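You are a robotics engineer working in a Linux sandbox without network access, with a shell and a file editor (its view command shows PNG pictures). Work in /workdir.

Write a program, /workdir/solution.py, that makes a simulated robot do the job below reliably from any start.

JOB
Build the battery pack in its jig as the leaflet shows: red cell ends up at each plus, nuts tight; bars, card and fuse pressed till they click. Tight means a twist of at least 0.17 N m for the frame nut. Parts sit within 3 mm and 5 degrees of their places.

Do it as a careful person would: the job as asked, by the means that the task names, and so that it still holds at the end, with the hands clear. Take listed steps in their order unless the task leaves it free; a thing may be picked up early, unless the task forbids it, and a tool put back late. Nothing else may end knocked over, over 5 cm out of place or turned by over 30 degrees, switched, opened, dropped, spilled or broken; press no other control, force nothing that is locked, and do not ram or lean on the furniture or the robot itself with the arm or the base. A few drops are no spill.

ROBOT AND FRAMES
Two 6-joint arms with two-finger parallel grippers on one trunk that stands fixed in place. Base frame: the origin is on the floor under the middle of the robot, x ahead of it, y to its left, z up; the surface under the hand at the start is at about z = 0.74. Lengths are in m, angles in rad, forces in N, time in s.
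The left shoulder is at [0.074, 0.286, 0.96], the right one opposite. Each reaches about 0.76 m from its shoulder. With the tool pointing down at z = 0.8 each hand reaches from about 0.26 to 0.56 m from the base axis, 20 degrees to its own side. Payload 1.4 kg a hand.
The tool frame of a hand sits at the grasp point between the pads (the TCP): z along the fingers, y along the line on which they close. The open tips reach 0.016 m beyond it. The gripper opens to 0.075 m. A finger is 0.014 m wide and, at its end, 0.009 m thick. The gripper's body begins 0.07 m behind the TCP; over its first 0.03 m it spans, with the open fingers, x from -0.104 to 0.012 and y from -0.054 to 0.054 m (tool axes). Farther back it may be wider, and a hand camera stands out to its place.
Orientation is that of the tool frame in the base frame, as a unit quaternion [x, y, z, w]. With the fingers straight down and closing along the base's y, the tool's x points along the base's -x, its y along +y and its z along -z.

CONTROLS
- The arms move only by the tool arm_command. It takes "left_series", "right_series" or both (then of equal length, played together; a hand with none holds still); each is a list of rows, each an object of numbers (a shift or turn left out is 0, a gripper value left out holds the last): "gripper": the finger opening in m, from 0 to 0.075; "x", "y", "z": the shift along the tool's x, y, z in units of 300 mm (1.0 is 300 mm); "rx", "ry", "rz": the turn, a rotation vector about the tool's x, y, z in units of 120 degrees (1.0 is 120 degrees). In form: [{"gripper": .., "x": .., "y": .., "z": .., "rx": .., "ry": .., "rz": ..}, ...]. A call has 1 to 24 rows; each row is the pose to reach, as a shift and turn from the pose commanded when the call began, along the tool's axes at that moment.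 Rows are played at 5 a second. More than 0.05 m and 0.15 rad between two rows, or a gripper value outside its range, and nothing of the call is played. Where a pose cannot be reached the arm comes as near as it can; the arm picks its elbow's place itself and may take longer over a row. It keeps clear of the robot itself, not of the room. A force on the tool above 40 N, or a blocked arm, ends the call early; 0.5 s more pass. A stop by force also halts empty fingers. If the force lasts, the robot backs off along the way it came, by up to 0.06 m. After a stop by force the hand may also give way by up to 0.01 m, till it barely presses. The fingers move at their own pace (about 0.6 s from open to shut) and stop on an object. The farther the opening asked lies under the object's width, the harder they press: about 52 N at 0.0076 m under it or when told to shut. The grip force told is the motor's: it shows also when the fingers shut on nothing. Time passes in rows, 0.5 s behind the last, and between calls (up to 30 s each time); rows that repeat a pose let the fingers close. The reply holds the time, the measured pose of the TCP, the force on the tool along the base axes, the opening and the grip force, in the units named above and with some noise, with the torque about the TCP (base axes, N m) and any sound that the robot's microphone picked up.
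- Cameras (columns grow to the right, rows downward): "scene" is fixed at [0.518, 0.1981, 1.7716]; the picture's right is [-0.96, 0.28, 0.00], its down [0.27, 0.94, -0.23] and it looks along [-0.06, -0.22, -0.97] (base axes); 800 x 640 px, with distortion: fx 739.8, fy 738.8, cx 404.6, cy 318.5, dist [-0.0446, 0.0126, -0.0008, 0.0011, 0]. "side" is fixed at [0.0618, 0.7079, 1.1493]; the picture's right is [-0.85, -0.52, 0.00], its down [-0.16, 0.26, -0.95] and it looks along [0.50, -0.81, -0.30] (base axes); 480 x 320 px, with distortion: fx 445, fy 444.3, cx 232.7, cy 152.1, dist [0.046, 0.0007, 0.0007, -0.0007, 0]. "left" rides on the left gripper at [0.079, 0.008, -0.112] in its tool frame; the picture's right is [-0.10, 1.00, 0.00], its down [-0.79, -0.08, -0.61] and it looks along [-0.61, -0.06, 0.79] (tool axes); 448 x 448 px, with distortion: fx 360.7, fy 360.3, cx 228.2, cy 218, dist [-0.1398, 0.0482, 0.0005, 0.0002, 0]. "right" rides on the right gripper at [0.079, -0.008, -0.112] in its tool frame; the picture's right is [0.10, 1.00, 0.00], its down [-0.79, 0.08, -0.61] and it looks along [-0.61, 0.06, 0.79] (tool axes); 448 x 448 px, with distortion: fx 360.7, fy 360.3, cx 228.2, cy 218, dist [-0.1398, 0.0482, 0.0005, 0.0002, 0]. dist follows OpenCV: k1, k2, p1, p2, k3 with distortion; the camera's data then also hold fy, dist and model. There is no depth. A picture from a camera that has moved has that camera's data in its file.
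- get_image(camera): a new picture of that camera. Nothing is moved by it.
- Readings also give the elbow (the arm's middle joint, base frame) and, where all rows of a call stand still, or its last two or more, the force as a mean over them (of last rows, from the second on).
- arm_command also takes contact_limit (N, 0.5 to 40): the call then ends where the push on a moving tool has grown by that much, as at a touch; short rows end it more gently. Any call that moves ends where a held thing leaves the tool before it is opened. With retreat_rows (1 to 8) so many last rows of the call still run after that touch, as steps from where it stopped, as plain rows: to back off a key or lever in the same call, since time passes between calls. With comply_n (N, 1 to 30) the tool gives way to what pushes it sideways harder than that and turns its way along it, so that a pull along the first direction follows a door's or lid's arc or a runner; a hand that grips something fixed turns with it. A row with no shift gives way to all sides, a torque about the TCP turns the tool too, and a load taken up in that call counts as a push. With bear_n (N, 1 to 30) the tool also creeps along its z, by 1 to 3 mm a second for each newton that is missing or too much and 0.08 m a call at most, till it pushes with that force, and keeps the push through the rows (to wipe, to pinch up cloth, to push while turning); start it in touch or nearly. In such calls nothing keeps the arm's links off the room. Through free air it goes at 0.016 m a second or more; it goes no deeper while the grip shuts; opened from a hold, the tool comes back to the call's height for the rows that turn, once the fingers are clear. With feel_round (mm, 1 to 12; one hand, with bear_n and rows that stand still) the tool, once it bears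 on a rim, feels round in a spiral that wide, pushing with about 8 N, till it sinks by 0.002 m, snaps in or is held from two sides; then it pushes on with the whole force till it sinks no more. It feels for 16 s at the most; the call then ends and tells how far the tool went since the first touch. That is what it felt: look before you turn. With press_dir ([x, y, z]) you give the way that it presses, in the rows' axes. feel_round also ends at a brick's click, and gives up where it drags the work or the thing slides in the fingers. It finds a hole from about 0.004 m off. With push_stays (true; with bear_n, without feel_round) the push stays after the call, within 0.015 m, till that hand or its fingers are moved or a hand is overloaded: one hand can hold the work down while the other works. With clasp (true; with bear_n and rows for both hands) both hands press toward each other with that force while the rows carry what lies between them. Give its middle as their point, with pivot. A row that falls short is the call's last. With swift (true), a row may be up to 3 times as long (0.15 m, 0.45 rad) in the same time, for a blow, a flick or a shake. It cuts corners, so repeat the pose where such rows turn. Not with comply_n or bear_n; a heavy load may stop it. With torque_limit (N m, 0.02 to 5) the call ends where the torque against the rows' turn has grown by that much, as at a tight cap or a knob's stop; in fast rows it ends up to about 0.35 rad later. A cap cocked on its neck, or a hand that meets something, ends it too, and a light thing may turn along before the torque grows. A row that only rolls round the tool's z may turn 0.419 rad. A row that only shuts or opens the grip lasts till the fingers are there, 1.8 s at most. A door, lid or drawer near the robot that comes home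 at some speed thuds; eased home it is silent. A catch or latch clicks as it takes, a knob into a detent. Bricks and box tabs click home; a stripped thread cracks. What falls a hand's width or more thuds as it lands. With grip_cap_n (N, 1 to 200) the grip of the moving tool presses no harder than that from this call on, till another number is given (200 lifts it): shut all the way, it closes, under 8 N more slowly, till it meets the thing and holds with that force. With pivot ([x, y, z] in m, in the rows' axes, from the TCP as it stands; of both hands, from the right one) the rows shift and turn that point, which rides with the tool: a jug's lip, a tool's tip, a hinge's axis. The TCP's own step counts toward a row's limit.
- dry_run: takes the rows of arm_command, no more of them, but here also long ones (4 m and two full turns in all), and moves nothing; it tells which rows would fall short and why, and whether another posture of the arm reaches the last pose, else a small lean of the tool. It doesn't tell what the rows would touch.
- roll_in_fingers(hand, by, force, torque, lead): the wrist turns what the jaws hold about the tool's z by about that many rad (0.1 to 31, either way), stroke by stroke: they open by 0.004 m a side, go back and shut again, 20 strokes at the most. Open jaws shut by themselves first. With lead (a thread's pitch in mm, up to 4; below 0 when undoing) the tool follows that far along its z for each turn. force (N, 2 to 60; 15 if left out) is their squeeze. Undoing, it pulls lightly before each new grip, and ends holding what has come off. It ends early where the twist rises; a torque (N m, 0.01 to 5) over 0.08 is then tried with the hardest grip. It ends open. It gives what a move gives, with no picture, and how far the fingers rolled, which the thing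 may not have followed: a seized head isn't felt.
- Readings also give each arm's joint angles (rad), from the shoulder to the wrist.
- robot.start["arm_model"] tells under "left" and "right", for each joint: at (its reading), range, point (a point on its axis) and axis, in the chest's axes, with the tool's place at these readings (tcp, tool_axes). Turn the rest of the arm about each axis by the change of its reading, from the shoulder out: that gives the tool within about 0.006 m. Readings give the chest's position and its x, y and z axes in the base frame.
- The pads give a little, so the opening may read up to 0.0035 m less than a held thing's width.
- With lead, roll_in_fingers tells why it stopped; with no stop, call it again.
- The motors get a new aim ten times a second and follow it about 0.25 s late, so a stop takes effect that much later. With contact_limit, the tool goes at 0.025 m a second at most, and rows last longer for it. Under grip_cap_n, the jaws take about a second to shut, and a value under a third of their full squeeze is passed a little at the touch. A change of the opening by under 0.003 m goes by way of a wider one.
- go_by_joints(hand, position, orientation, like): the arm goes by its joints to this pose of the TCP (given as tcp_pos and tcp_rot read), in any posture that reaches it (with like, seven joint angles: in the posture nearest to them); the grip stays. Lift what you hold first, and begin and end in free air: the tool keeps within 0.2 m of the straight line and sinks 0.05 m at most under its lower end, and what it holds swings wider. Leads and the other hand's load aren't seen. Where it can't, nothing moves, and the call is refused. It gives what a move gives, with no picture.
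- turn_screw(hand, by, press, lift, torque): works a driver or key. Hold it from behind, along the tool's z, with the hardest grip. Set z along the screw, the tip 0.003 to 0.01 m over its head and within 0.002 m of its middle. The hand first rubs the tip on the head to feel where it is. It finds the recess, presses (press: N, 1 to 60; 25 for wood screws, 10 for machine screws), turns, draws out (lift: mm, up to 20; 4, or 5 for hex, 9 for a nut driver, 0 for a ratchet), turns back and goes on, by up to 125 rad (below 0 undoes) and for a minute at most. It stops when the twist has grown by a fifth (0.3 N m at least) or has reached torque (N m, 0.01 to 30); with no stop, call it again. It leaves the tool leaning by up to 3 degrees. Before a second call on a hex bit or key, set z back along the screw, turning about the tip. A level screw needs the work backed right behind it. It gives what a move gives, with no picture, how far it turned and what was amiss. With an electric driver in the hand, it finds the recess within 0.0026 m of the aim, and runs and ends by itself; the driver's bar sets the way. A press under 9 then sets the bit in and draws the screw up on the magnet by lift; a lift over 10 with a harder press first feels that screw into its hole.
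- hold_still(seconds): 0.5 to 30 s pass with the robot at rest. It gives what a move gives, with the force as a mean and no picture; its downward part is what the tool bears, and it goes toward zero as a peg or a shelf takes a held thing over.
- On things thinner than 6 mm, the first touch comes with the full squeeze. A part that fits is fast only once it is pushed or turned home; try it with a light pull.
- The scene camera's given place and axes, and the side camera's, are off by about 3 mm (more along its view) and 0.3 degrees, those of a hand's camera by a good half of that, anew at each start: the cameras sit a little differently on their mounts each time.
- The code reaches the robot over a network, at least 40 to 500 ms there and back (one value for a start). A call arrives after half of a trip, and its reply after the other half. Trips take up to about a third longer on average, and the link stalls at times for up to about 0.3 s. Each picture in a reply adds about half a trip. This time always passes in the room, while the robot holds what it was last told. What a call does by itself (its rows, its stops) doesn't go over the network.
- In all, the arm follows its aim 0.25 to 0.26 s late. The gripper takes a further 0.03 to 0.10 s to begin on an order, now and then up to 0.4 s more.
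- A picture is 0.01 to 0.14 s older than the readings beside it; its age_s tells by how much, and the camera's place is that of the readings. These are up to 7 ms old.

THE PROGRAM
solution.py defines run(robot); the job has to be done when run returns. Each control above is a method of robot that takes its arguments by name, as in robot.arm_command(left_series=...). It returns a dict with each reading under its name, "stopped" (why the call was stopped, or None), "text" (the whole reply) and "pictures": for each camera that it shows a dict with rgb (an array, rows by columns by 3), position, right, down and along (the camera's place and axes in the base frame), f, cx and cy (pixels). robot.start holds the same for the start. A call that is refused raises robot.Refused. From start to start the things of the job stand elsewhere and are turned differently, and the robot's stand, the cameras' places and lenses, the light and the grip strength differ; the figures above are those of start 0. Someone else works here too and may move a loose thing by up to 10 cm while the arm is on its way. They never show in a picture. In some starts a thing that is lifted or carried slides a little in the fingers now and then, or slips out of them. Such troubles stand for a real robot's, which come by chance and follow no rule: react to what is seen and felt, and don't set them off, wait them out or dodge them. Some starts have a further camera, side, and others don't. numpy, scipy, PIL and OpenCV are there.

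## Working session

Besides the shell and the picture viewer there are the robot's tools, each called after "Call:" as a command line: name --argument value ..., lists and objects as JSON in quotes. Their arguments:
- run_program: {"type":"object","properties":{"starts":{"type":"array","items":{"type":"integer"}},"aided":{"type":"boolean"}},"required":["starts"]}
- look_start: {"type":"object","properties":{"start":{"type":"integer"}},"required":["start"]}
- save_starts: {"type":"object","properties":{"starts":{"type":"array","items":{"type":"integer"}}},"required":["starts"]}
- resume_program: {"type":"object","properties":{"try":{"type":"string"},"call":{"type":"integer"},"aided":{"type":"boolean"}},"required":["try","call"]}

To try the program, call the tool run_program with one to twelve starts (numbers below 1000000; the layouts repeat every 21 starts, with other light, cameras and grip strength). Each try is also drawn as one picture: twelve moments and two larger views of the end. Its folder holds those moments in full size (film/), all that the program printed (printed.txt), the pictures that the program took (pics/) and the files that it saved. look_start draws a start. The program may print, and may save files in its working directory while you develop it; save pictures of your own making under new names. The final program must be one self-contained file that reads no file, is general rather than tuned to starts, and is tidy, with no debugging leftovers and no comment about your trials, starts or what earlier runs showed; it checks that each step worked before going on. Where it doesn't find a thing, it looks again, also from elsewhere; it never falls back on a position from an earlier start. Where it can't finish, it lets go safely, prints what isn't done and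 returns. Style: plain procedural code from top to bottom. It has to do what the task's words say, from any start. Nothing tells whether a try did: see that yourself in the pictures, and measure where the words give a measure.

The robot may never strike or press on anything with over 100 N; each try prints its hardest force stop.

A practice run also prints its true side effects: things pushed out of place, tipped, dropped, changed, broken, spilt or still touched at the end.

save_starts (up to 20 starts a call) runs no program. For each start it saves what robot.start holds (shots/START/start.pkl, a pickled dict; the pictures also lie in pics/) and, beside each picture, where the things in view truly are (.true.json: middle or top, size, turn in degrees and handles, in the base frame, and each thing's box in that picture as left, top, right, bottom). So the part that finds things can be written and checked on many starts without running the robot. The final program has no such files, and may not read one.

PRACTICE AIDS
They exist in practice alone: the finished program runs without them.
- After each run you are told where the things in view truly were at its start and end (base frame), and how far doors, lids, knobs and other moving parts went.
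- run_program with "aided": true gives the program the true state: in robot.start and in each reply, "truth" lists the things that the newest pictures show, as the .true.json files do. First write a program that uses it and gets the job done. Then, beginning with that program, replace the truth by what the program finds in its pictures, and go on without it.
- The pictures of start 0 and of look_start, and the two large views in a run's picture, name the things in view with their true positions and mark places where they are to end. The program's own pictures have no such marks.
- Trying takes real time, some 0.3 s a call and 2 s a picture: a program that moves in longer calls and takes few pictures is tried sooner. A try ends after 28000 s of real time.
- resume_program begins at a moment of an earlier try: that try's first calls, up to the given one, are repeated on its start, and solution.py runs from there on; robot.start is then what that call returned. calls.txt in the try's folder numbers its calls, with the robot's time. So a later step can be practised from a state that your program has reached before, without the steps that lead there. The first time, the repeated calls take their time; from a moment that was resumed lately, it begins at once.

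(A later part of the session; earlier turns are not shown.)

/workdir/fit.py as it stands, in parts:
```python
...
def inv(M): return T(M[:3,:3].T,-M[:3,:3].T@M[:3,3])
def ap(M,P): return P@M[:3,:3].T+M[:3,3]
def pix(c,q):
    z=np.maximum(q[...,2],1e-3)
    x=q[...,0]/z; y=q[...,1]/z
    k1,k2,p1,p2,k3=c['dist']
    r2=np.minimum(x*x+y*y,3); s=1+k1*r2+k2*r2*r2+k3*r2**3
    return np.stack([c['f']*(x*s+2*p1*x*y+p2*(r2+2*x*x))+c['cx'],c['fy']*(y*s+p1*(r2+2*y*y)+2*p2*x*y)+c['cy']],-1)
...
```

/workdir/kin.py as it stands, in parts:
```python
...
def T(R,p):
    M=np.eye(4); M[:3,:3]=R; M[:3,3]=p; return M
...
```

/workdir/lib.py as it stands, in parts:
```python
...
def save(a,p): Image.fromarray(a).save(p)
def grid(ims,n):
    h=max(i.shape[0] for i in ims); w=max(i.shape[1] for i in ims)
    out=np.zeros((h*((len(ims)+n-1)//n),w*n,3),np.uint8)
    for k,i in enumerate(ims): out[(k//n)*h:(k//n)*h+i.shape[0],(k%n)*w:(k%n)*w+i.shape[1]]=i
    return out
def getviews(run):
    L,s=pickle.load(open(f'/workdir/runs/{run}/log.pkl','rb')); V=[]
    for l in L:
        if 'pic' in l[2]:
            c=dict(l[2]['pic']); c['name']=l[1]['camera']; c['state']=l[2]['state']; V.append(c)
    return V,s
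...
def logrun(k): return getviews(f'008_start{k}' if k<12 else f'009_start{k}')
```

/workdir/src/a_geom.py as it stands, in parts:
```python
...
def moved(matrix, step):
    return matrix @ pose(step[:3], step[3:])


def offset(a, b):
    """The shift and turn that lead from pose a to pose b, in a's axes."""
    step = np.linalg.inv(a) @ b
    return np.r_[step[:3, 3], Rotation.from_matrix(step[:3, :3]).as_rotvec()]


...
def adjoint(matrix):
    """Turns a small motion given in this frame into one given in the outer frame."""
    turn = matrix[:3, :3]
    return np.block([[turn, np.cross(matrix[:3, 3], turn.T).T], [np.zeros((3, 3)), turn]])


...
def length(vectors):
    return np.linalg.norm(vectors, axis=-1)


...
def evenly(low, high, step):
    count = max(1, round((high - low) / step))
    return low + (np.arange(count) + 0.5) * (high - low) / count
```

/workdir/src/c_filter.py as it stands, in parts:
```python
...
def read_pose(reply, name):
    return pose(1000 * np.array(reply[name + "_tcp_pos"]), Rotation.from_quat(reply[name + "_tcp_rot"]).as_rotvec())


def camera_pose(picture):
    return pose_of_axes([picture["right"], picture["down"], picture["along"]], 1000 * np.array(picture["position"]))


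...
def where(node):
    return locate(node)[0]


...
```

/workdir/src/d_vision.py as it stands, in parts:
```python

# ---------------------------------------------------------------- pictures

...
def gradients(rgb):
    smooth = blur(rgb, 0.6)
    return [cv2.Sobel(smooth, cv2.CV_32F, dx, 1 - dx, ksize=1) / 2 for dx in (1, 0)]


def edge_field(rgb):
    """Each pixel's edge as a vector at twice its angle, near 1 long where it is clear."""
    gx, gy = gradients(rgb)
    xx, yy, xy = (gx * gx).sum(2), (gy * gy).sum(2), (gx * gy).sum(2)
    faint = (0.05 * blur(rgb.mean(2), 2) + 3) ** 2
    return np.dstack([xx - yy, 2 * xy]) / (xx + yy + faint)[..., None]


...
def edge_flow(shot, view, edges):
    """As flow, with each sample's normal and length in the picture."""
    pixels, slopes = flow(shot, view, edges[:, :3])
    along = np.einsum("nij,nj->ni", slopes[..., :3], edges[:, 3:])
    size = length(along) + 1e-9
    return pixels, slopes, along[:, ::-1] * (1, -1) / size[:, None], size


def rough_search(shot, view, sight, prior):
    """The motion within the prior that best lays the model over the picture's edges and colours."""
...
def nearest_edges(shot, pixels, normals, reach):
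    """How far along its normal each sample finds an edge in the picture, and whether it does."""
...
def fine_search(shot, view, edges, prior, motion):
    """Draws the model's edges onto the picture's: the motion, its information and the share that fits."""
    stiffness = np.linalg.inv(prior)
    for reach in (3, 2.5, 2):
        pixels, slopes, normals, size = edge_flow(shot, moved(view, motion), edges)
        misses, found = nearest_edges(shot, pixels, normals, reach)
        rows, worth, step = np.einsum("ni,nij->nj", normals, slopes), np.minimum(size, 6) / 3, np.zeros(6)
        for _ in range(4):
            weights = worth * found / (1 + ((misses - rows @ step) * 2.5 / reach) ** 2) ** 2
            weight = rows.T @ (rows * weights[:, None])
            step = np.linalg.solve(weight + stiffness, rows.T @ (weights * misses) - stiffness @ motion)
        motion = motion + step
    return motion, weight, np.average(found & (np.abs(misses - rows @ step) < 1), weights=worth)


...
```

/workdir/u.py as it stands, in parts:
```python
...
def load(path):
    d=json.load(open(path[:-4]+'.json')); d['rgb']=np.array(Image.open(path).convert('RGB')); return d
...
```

View /workdir/v/a.png

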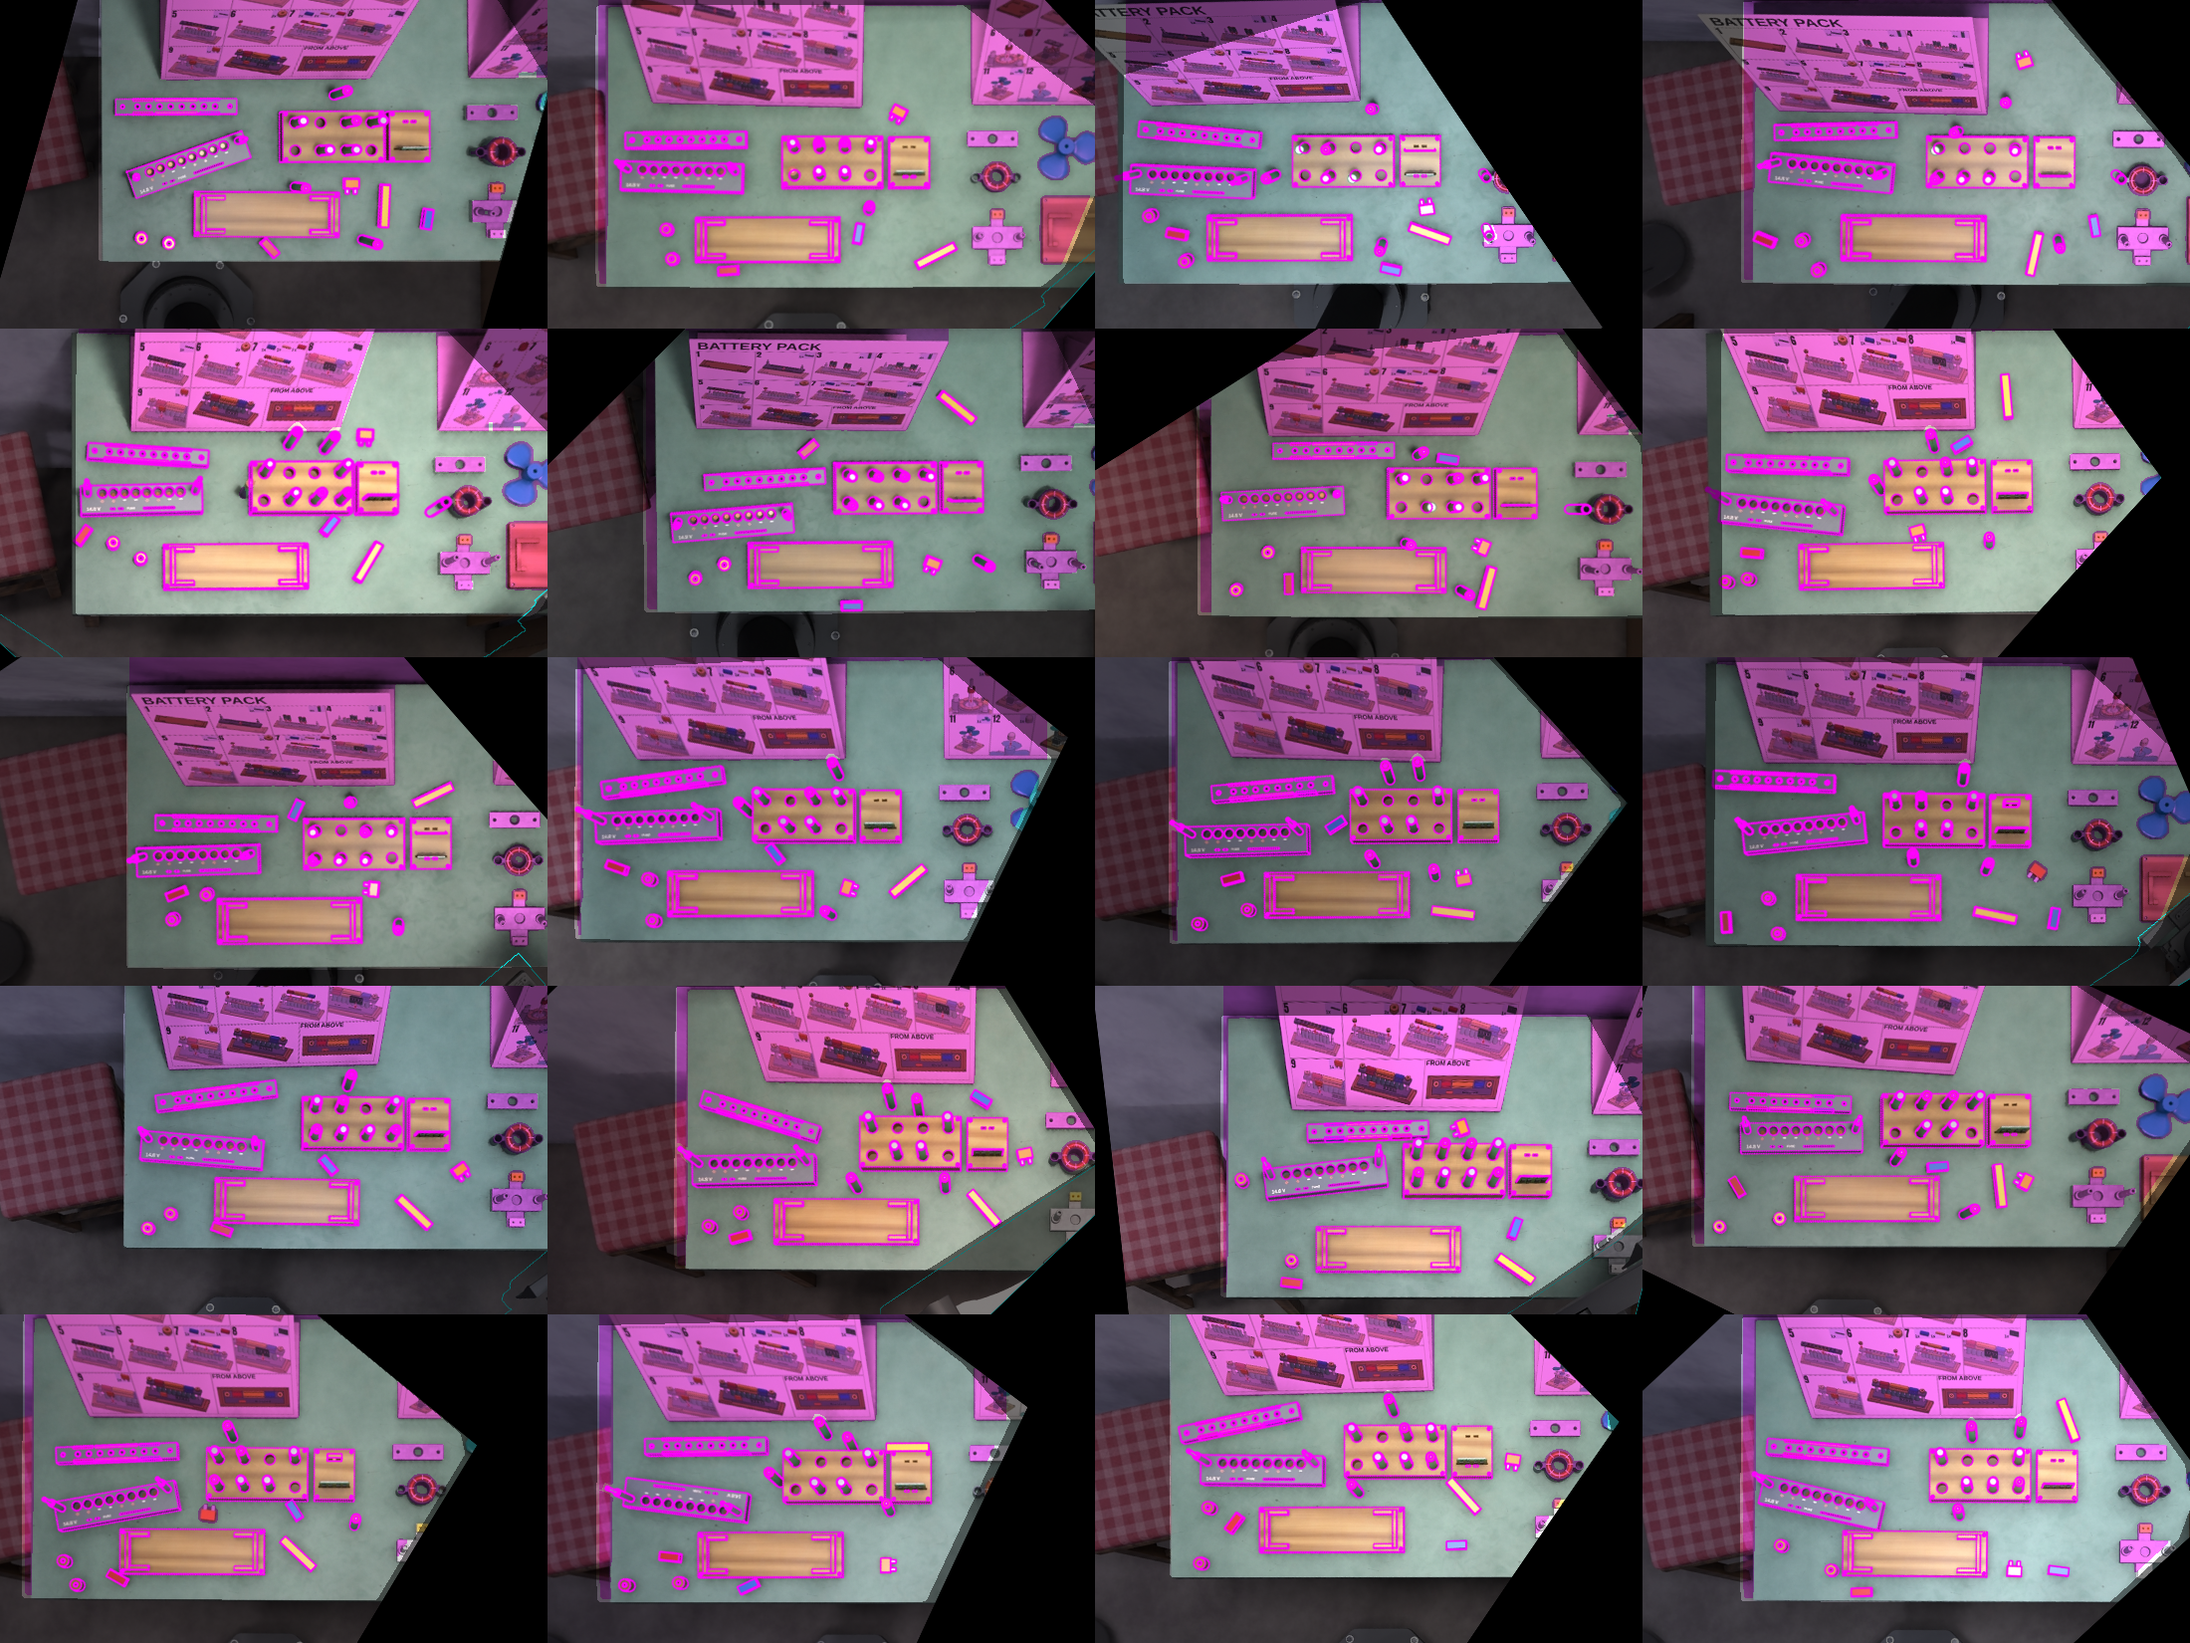

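```bash
cd /workdir; export OMP_NUM_THREADS=1; cat > t4.py <<'EOF'
from lib import *
V,s=getviews('006_start2')
print([(c['name'],c['state']['left_finger_gap']) for c in V])
ims=[]
for c in V[:6]:
    a=(255*(c['rgb']/255.)**.6).astype(np.uint8)
    ims.append(cv2.resize(a[140:400,20:448],None,fx=2.2,fy=2.2,interpolation=cv2.INTER_CUBIC))
save(grid(ims,2),'v/a.png')
V=getviews('005_start2')[0]+getviews('004_start2')[0]
V0,O,D,z0=pickle.load(open('v/ba2.pkl','rb'))
from fit import pix,ap,inv
out=[]
for c in V0:
    if c['name']=='scene': continue
    q=ap(inv(c['C']),np.array([.5065,-.2166,.747+.028])); uv=pix(c,q)
    if q[2]>0 and 50<uv[0]<398 and 30<uv[1]<300:
        r=int(45/q[2]*.36); a=cv2.getRectSubPix(c['rgb'],(2*r,2*r),tuple(map(float,uv))); out.append((q[2],cv2.resize((255*(a/255.)**.7).astype(np.uint8),(450,450),interpolation=cv2.INTER_CUBIC)))
out.sort(key=lambda o:o[0]); save(grid([o[1] for o in out[:12]],4),'v/b.png')
EOF
python t4.py
```

```text
[('left', 0.0747), ('left', 0.0598), ('left', 0.0454), ('left', 0.0301), ('left', 0.015), ('left', 0.0)]
```

View /workdir/v/a.png

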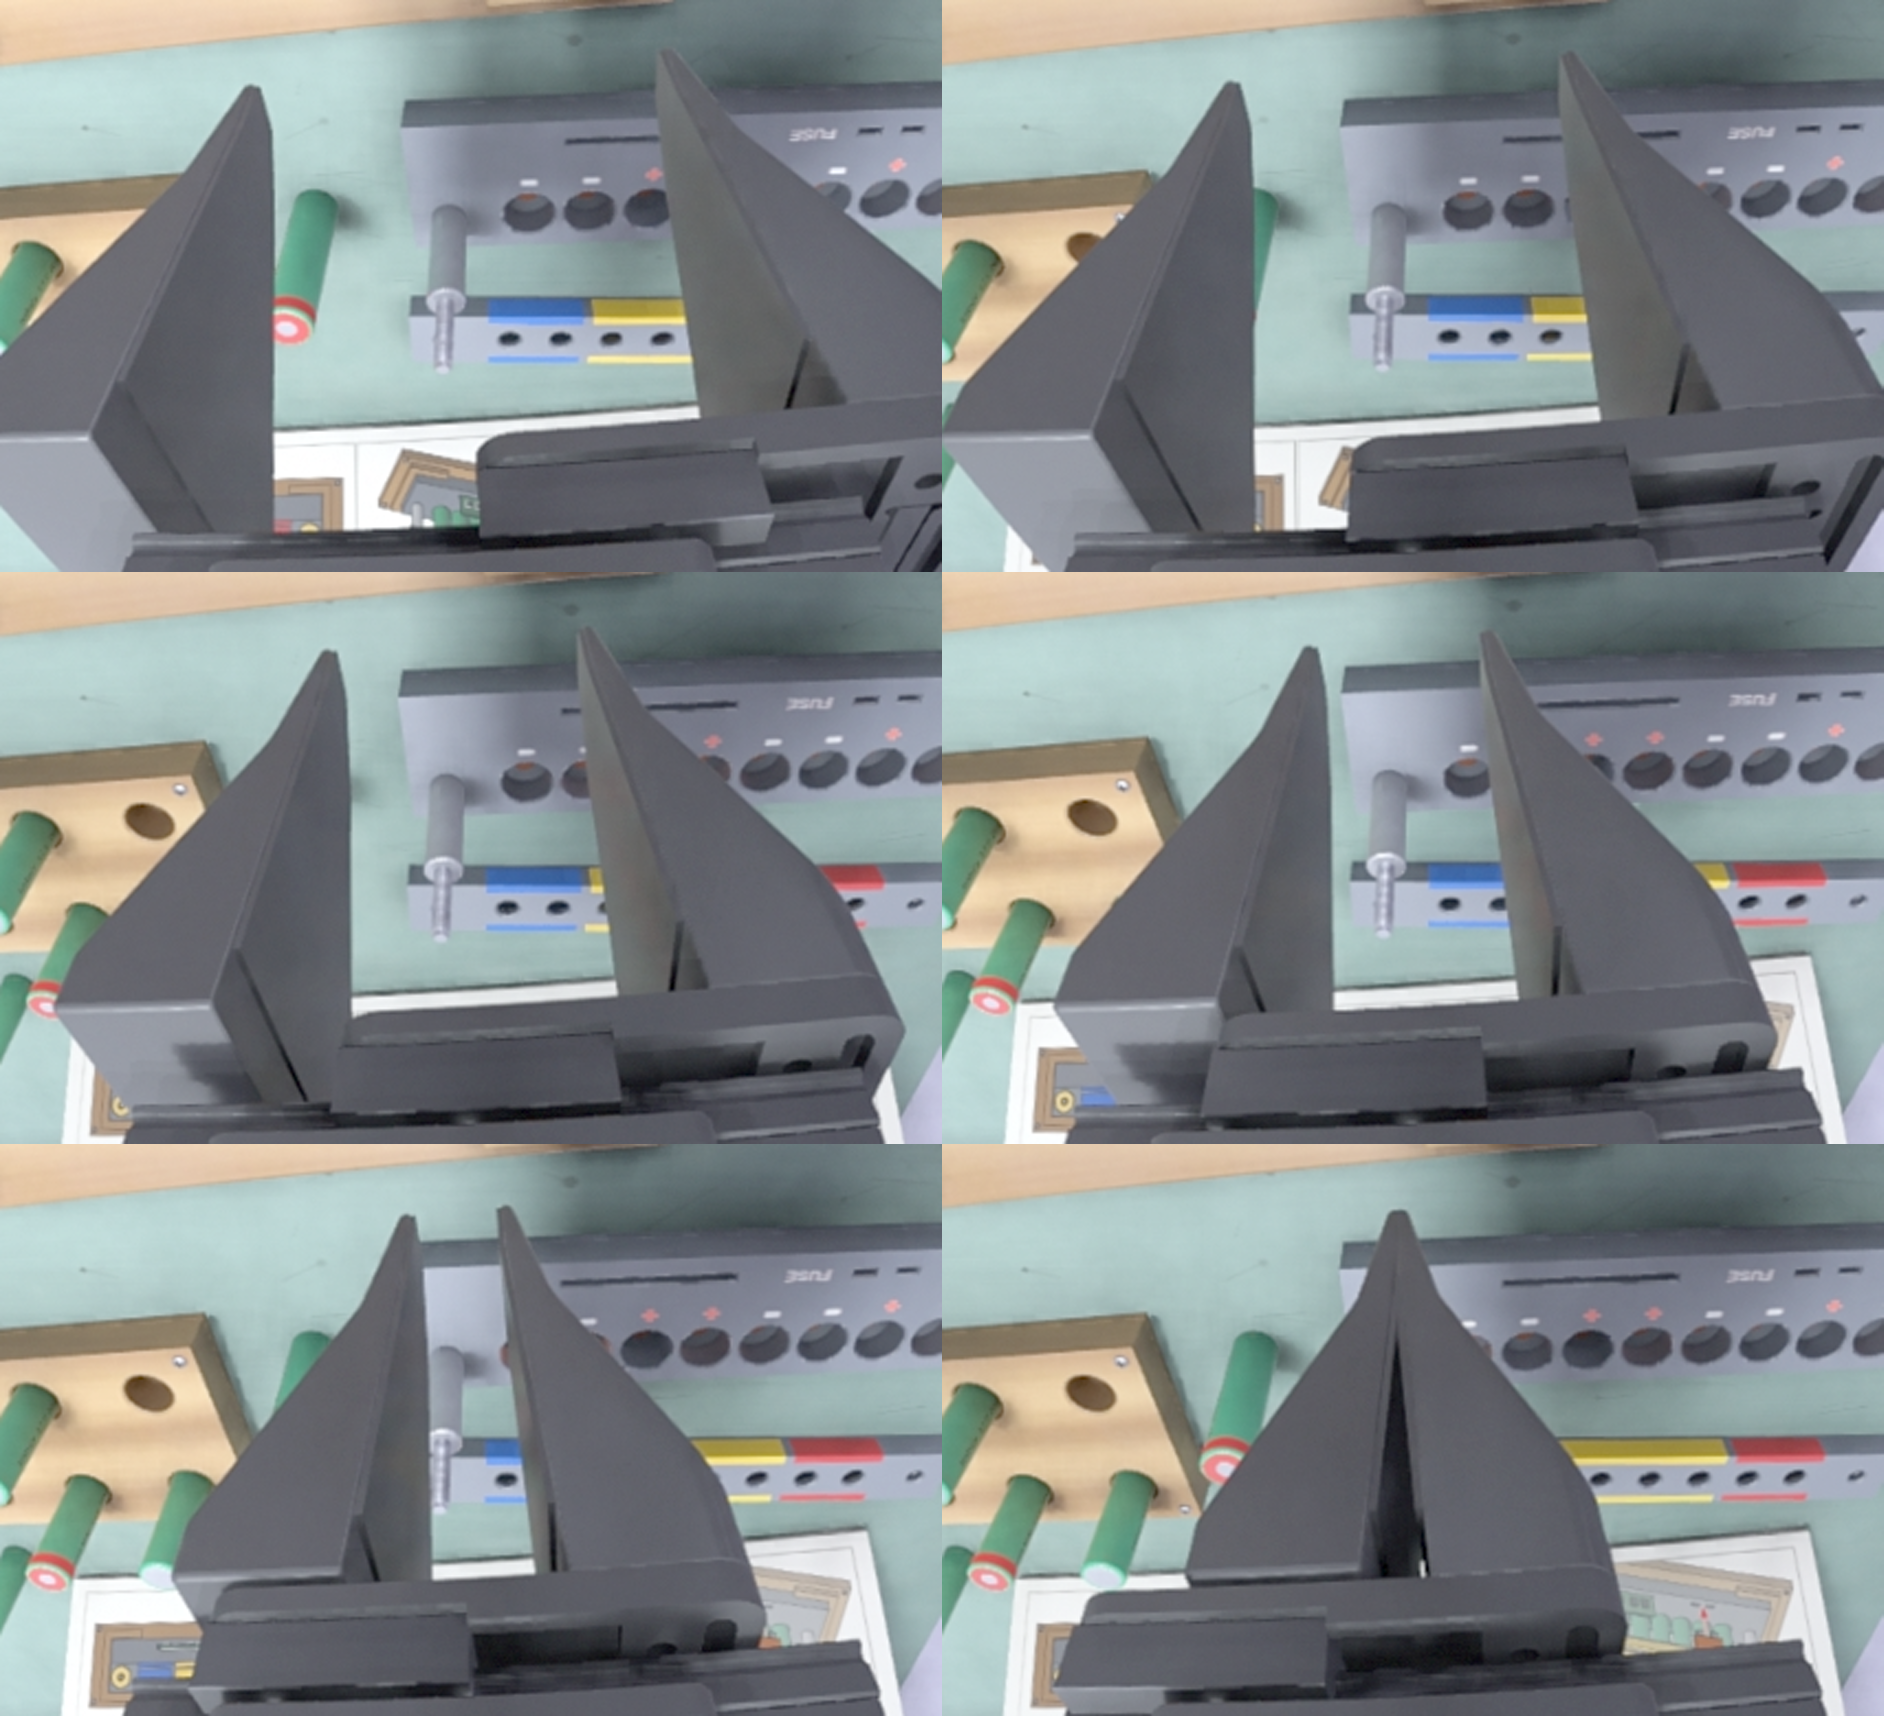

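View /workdir/v/b.png

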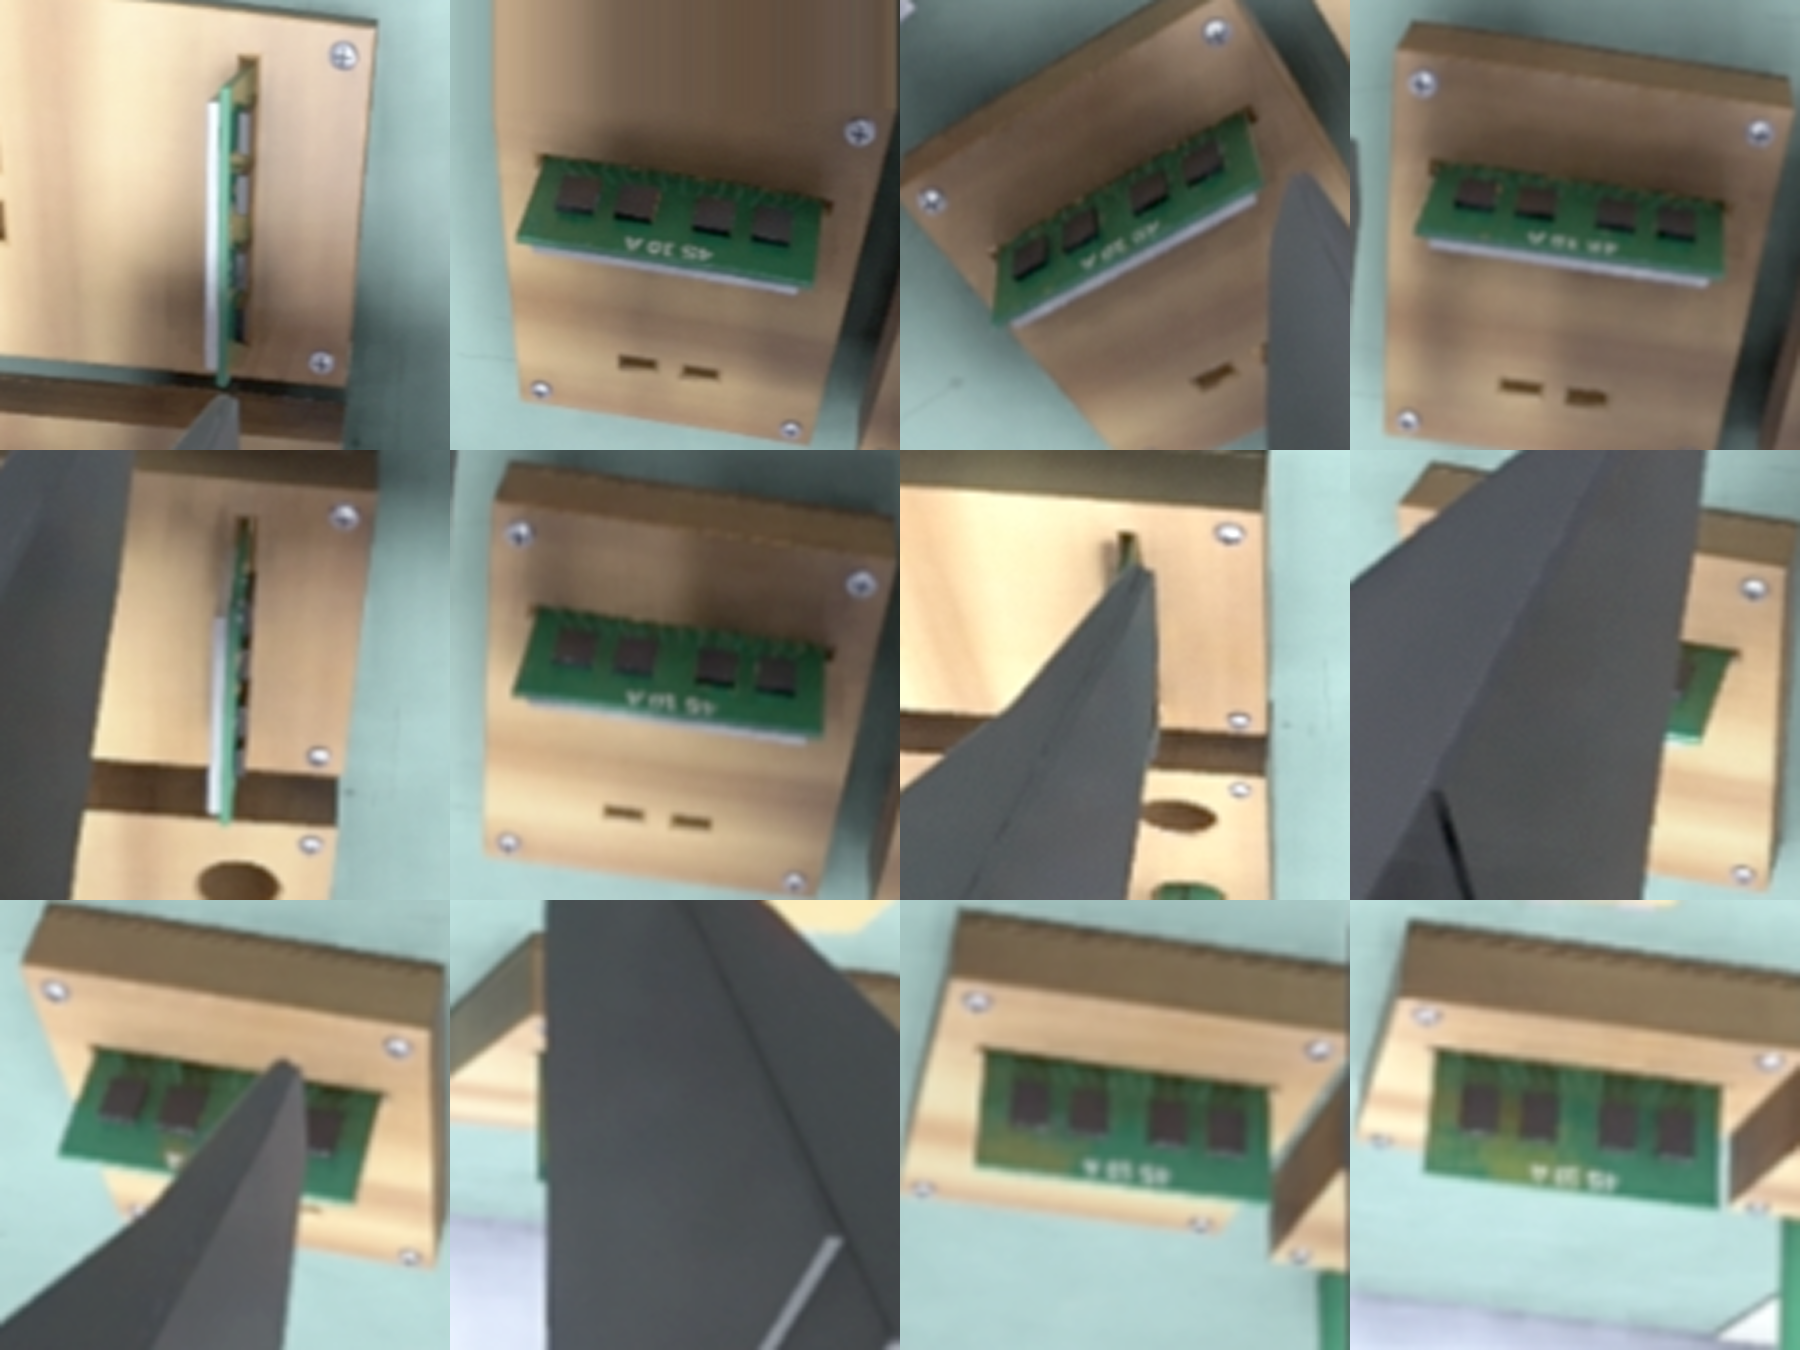

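```bash
cd /workdir; export OMP_NUM_THREADS=1; cat > t5.py <<'EOF'
from lib import *
OUT=[(6,1.5,14.5),(6,3.4,8.8),(6,6.6,-8.1),(6,18.5,-39.6)]
INN=[(6,0,14.5),(-3,0,13.8),(-7.2,0,10.5),(-17.6,0,-1.5),(-40.3,1.3,-26)]
P0=np.array(INN[::-1]+OUT,float); P=P0.copy(); nv=len(P)
cnt=[max(2,int(length(b-a)/1.5)) for a,b in zip(P0,P0[1:])]
B=np.vstack([np.outer(1-evenly(0,1,1/n),np.eye(nv)[i])+np.outer(evenly(0,1,1/n),np.eye(nv)[i+1]) for i,n in enumerate(cnt)])
Dm=np.vstack([np.tile((np.eye(nv)[i+1]-np.eye(nv)[i])/n,(n,1)) for i,n in enumerate(cnt)])
seg=np.concatenate([[i]*n for i,n in enumerate(cnt)])
D=[]
for k in range(20):
    V,s=logrun(k)
    for h in('left','right'):
        X=np.linalg.inv(read_pose(s,h))@camera_pose(s['pictures'][h]); sh=[]
        for c in V:
            if c['name']==h and c['state'][h+'_finger_gap']>.02:
                rgb=np.float32(c['rgb']); sh.append(Record(rgb=rgb,dist=c['dist'],gradients=gradients(rgb),focus=np.array([c['f'],c['fy']]),centre=np.array([c['cx'],c['cy']]),gap=1000*c['state'][h+'_finger_gap'],field=edge_field(rgb)))
        D.append(Record(X=X,sh=sh,m=np.zeros(6),h=h))
def edges(gap): return np.vstack([np.c_[(B@P+(0,gap/2,0))*(1,s,1),(Dm@P)*(1,s,1)] for s in BOTH])
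pr=np.array([1.7]*3+[.003]*3)
for d in D:
    sg=Record(edges=edges(d.sh[1].gap),probes=np.zeros((0,3)),colours=np.zeros(0,int))
    d.m=rough_search(d.sh[1],np.linalg.inv(d.X),sg,np.diag(np.array([2.2]*3+[.003]*3)**2))
for it,reach in enumerate([4,3,3,2.5,2,2,2]):
    H=np.eye(3*nv)/1.5**2; g=(P0-P).ravel()/1.5**2; res=[]; st=[]
    for d in D:
        Hh=np.zeros((6+3*nv,)*2); gg=np.zeros(6+3*nv)
        A=np.linalg.inv(adjoint(d.X)); K=A.T@np.diag(1/pr**2)@A; Hh[:6,:6]=K; gg[:6]=-K@d.m
        for sh in d.sh:
            E=edges(sh.gap); px,sl,n,size=edge_flow(sh,moved(np.linalg.inv(d.X),d.m),E); mi,ok=nearest_edges(sh,px,n,reach)
            rows=np.einsum('ni,nij->nj',n,sl); sgn=np.repeat([[1,-1,1],[1,1,1]],len(B),0)
            J=np.c_[rows,(np.vstack([B,B])[:,:,None]*(rows[:,:3]*sgn)[:,None]).reshape(len(E),-1)]
            w=ok*np.minimum(size,6)/6/(1+(mi*2.5/reach)**2)**2*(px[:,1]<330)*(px[:,0]>5)*(px[:,0]<442)
            Hh+=J.T@(J*w[:,None]); gg+=J.T@(w*mi); res.append(np.where(ok,mi,np.nan))
        S=np.linalg.solve(Hh[:6,:6],np.c_[Hh[:6,6:],gg[:6]]); st.append(S); d.C=np.linalg.inv(Hh[:6,:6])
        H+=Hh[6:,6:]-Hh[6:,:6]@S[:,:-1]; g+=gg[6:]-Hh[6:,:6]@S[:,-1]
    dx=np.linalg.solve(H,g); P+=dx.reshape(-1,3)
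    for d,S in zip(D,st): d.m=d.m+S[:,-1]-S[:,:-1]@dx
    print(it,np.nanmedian(np.abs(res)))
print(P.round(1).tolist()); print(np.sqrt(np.diag(np.linalg.inv(H))).reshape(-1,3))
print(np.nanmedian(res,0).reshape(2,-1).round(1))
for h in('left','right'):
    M=np.array([d.m*[1,1,1,57,57,57] for d in D if d.h==h]); print(h,M.mean(0),M.std(0))
    print('true mount',np.std([offset(D[h=='right'].X,np.linalg.inv(moved(np.linalg.inv(d.X),d.m))) for d in D if d.h==h],0),np.std([offset(D[h=='right'].X,d.X) for d in D if d.h==h],0))
print(np.sqrt(np.diag(D[0].C)))
print(np.array([np.nanmedian(np.abs(r)) for r in np.array(res).reshape(40,-1)]))
EOF
python t5.py
```

```text
0 0.6729243003927078
1 0.16012465545990756
2 0.13227476348344933
3 0.1317744961746179
4 0.13033742450006036
5 0.12983571583322198
6 0.12957032274410915
[[-41.1, 1.7, -25.2], [-17.8, 0.1, 0.7], [-8.1, 0.1, 11.5], [-4.6, 0.1, 15.2], [5.3, 0.2, 15.4], [6.5, 2.4, 14.8], [6.1, 3.7, 9.5], [6.3, 7.4, -12.3], [6.5, 18.7, -39.5]]
[[1.03 0.08 1.13]
 [0.44 0.04 0.48]
 [0.95 0.05 1.05]
 [0.37 0.06 0.35]
 [0.3  0.07 0.37]
 [0.35 0.12 0.51]
 [0.27 0.24 1.25]
 [0.26 0.05 0.29]
 [0.26 0.58 1.39]]
[[ 0.   0.   0.   0.   0.   0.  -0.   0.   0.   0.1  0.   0.   0.  -0.  -0.  -0.   0.  -0.   0.   0.  -0.   0.   0.  -0.  -0.   0.  -0.  -0.   0.   0.  -0.   0.   0.  -0.   0.   0.1  0.   0.  -0.
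  -0.   0.   0.  -0.   0.2 -0.1 -0.1 -0.   0.   0.   0.   0.   0.   0.1  0.   0.1  0.1  0.  -0.1 -0.1  0.   0.   0.1  0.   0.   0.   0.   0.   0.   0.   0.   0.   0.   0.   0.   0.   0.  -0.  -0.
   0.  -0. ]
 [ 0.   0.   0.   0.1  0.   0.   0.   0.   0.   0.   0.   0.   0.1  0.   0.  -0.  -0.  -0.  -0.  -0.  -0.  -0.  -0.   0.   0.   0.   0.   0.   0.   0.  -0.  -0.   0.   0.1  0.  -0.   0.   0.   0.
   0.  -0.1 -0.  -0.  -0.1  0.1  0.1  0.   0.   0.   0.   0.   0.   0.   0.   0.   0.   0.   0.1  0.2  0.   0.   0.  -0.   0.   0.   0.  -0.   0.   0.   0.   0.   0.   0.  -0.   0.   0.   0.   0.
   0.   0. ]]
left [-0.11 -0.1  -0.22  0.07  0.01  0.01] [1.62 1.38 1.6  0.09 0.05 0.11]
true mount [1.12 0.94 1.96 0.   0.   0.  ] [0.41 0.39 0.28 0.   0.   0.  ]
right [-0.08 -0.36  0.43  0.04 -0.01 -0.01] [1.93 0.98 1.79 0.12 0.06 0.09]
true mount [0.85 1.17 2.15 0.   0.   0.  ] [0.5  0.44 0.3  0.   0.   0.  ]
[0.08 0.05 0.17 0.   0.   0.  ]
[0.15 0.14 0.11 0.12 0.11 0.12 0.1  0.1  0.11 0.14 0.11 0.13 0.11 0.12 0.12 0.14 0.09 0.16 0.1  0.14 0.34 0.11 0.12 0.12 0.15 0.15 0.12 0.16 0.08 0.12 0.15 0.28 0.19 0.19 0.08 0.13 0.15 0.17 0.14
 0.09]
```

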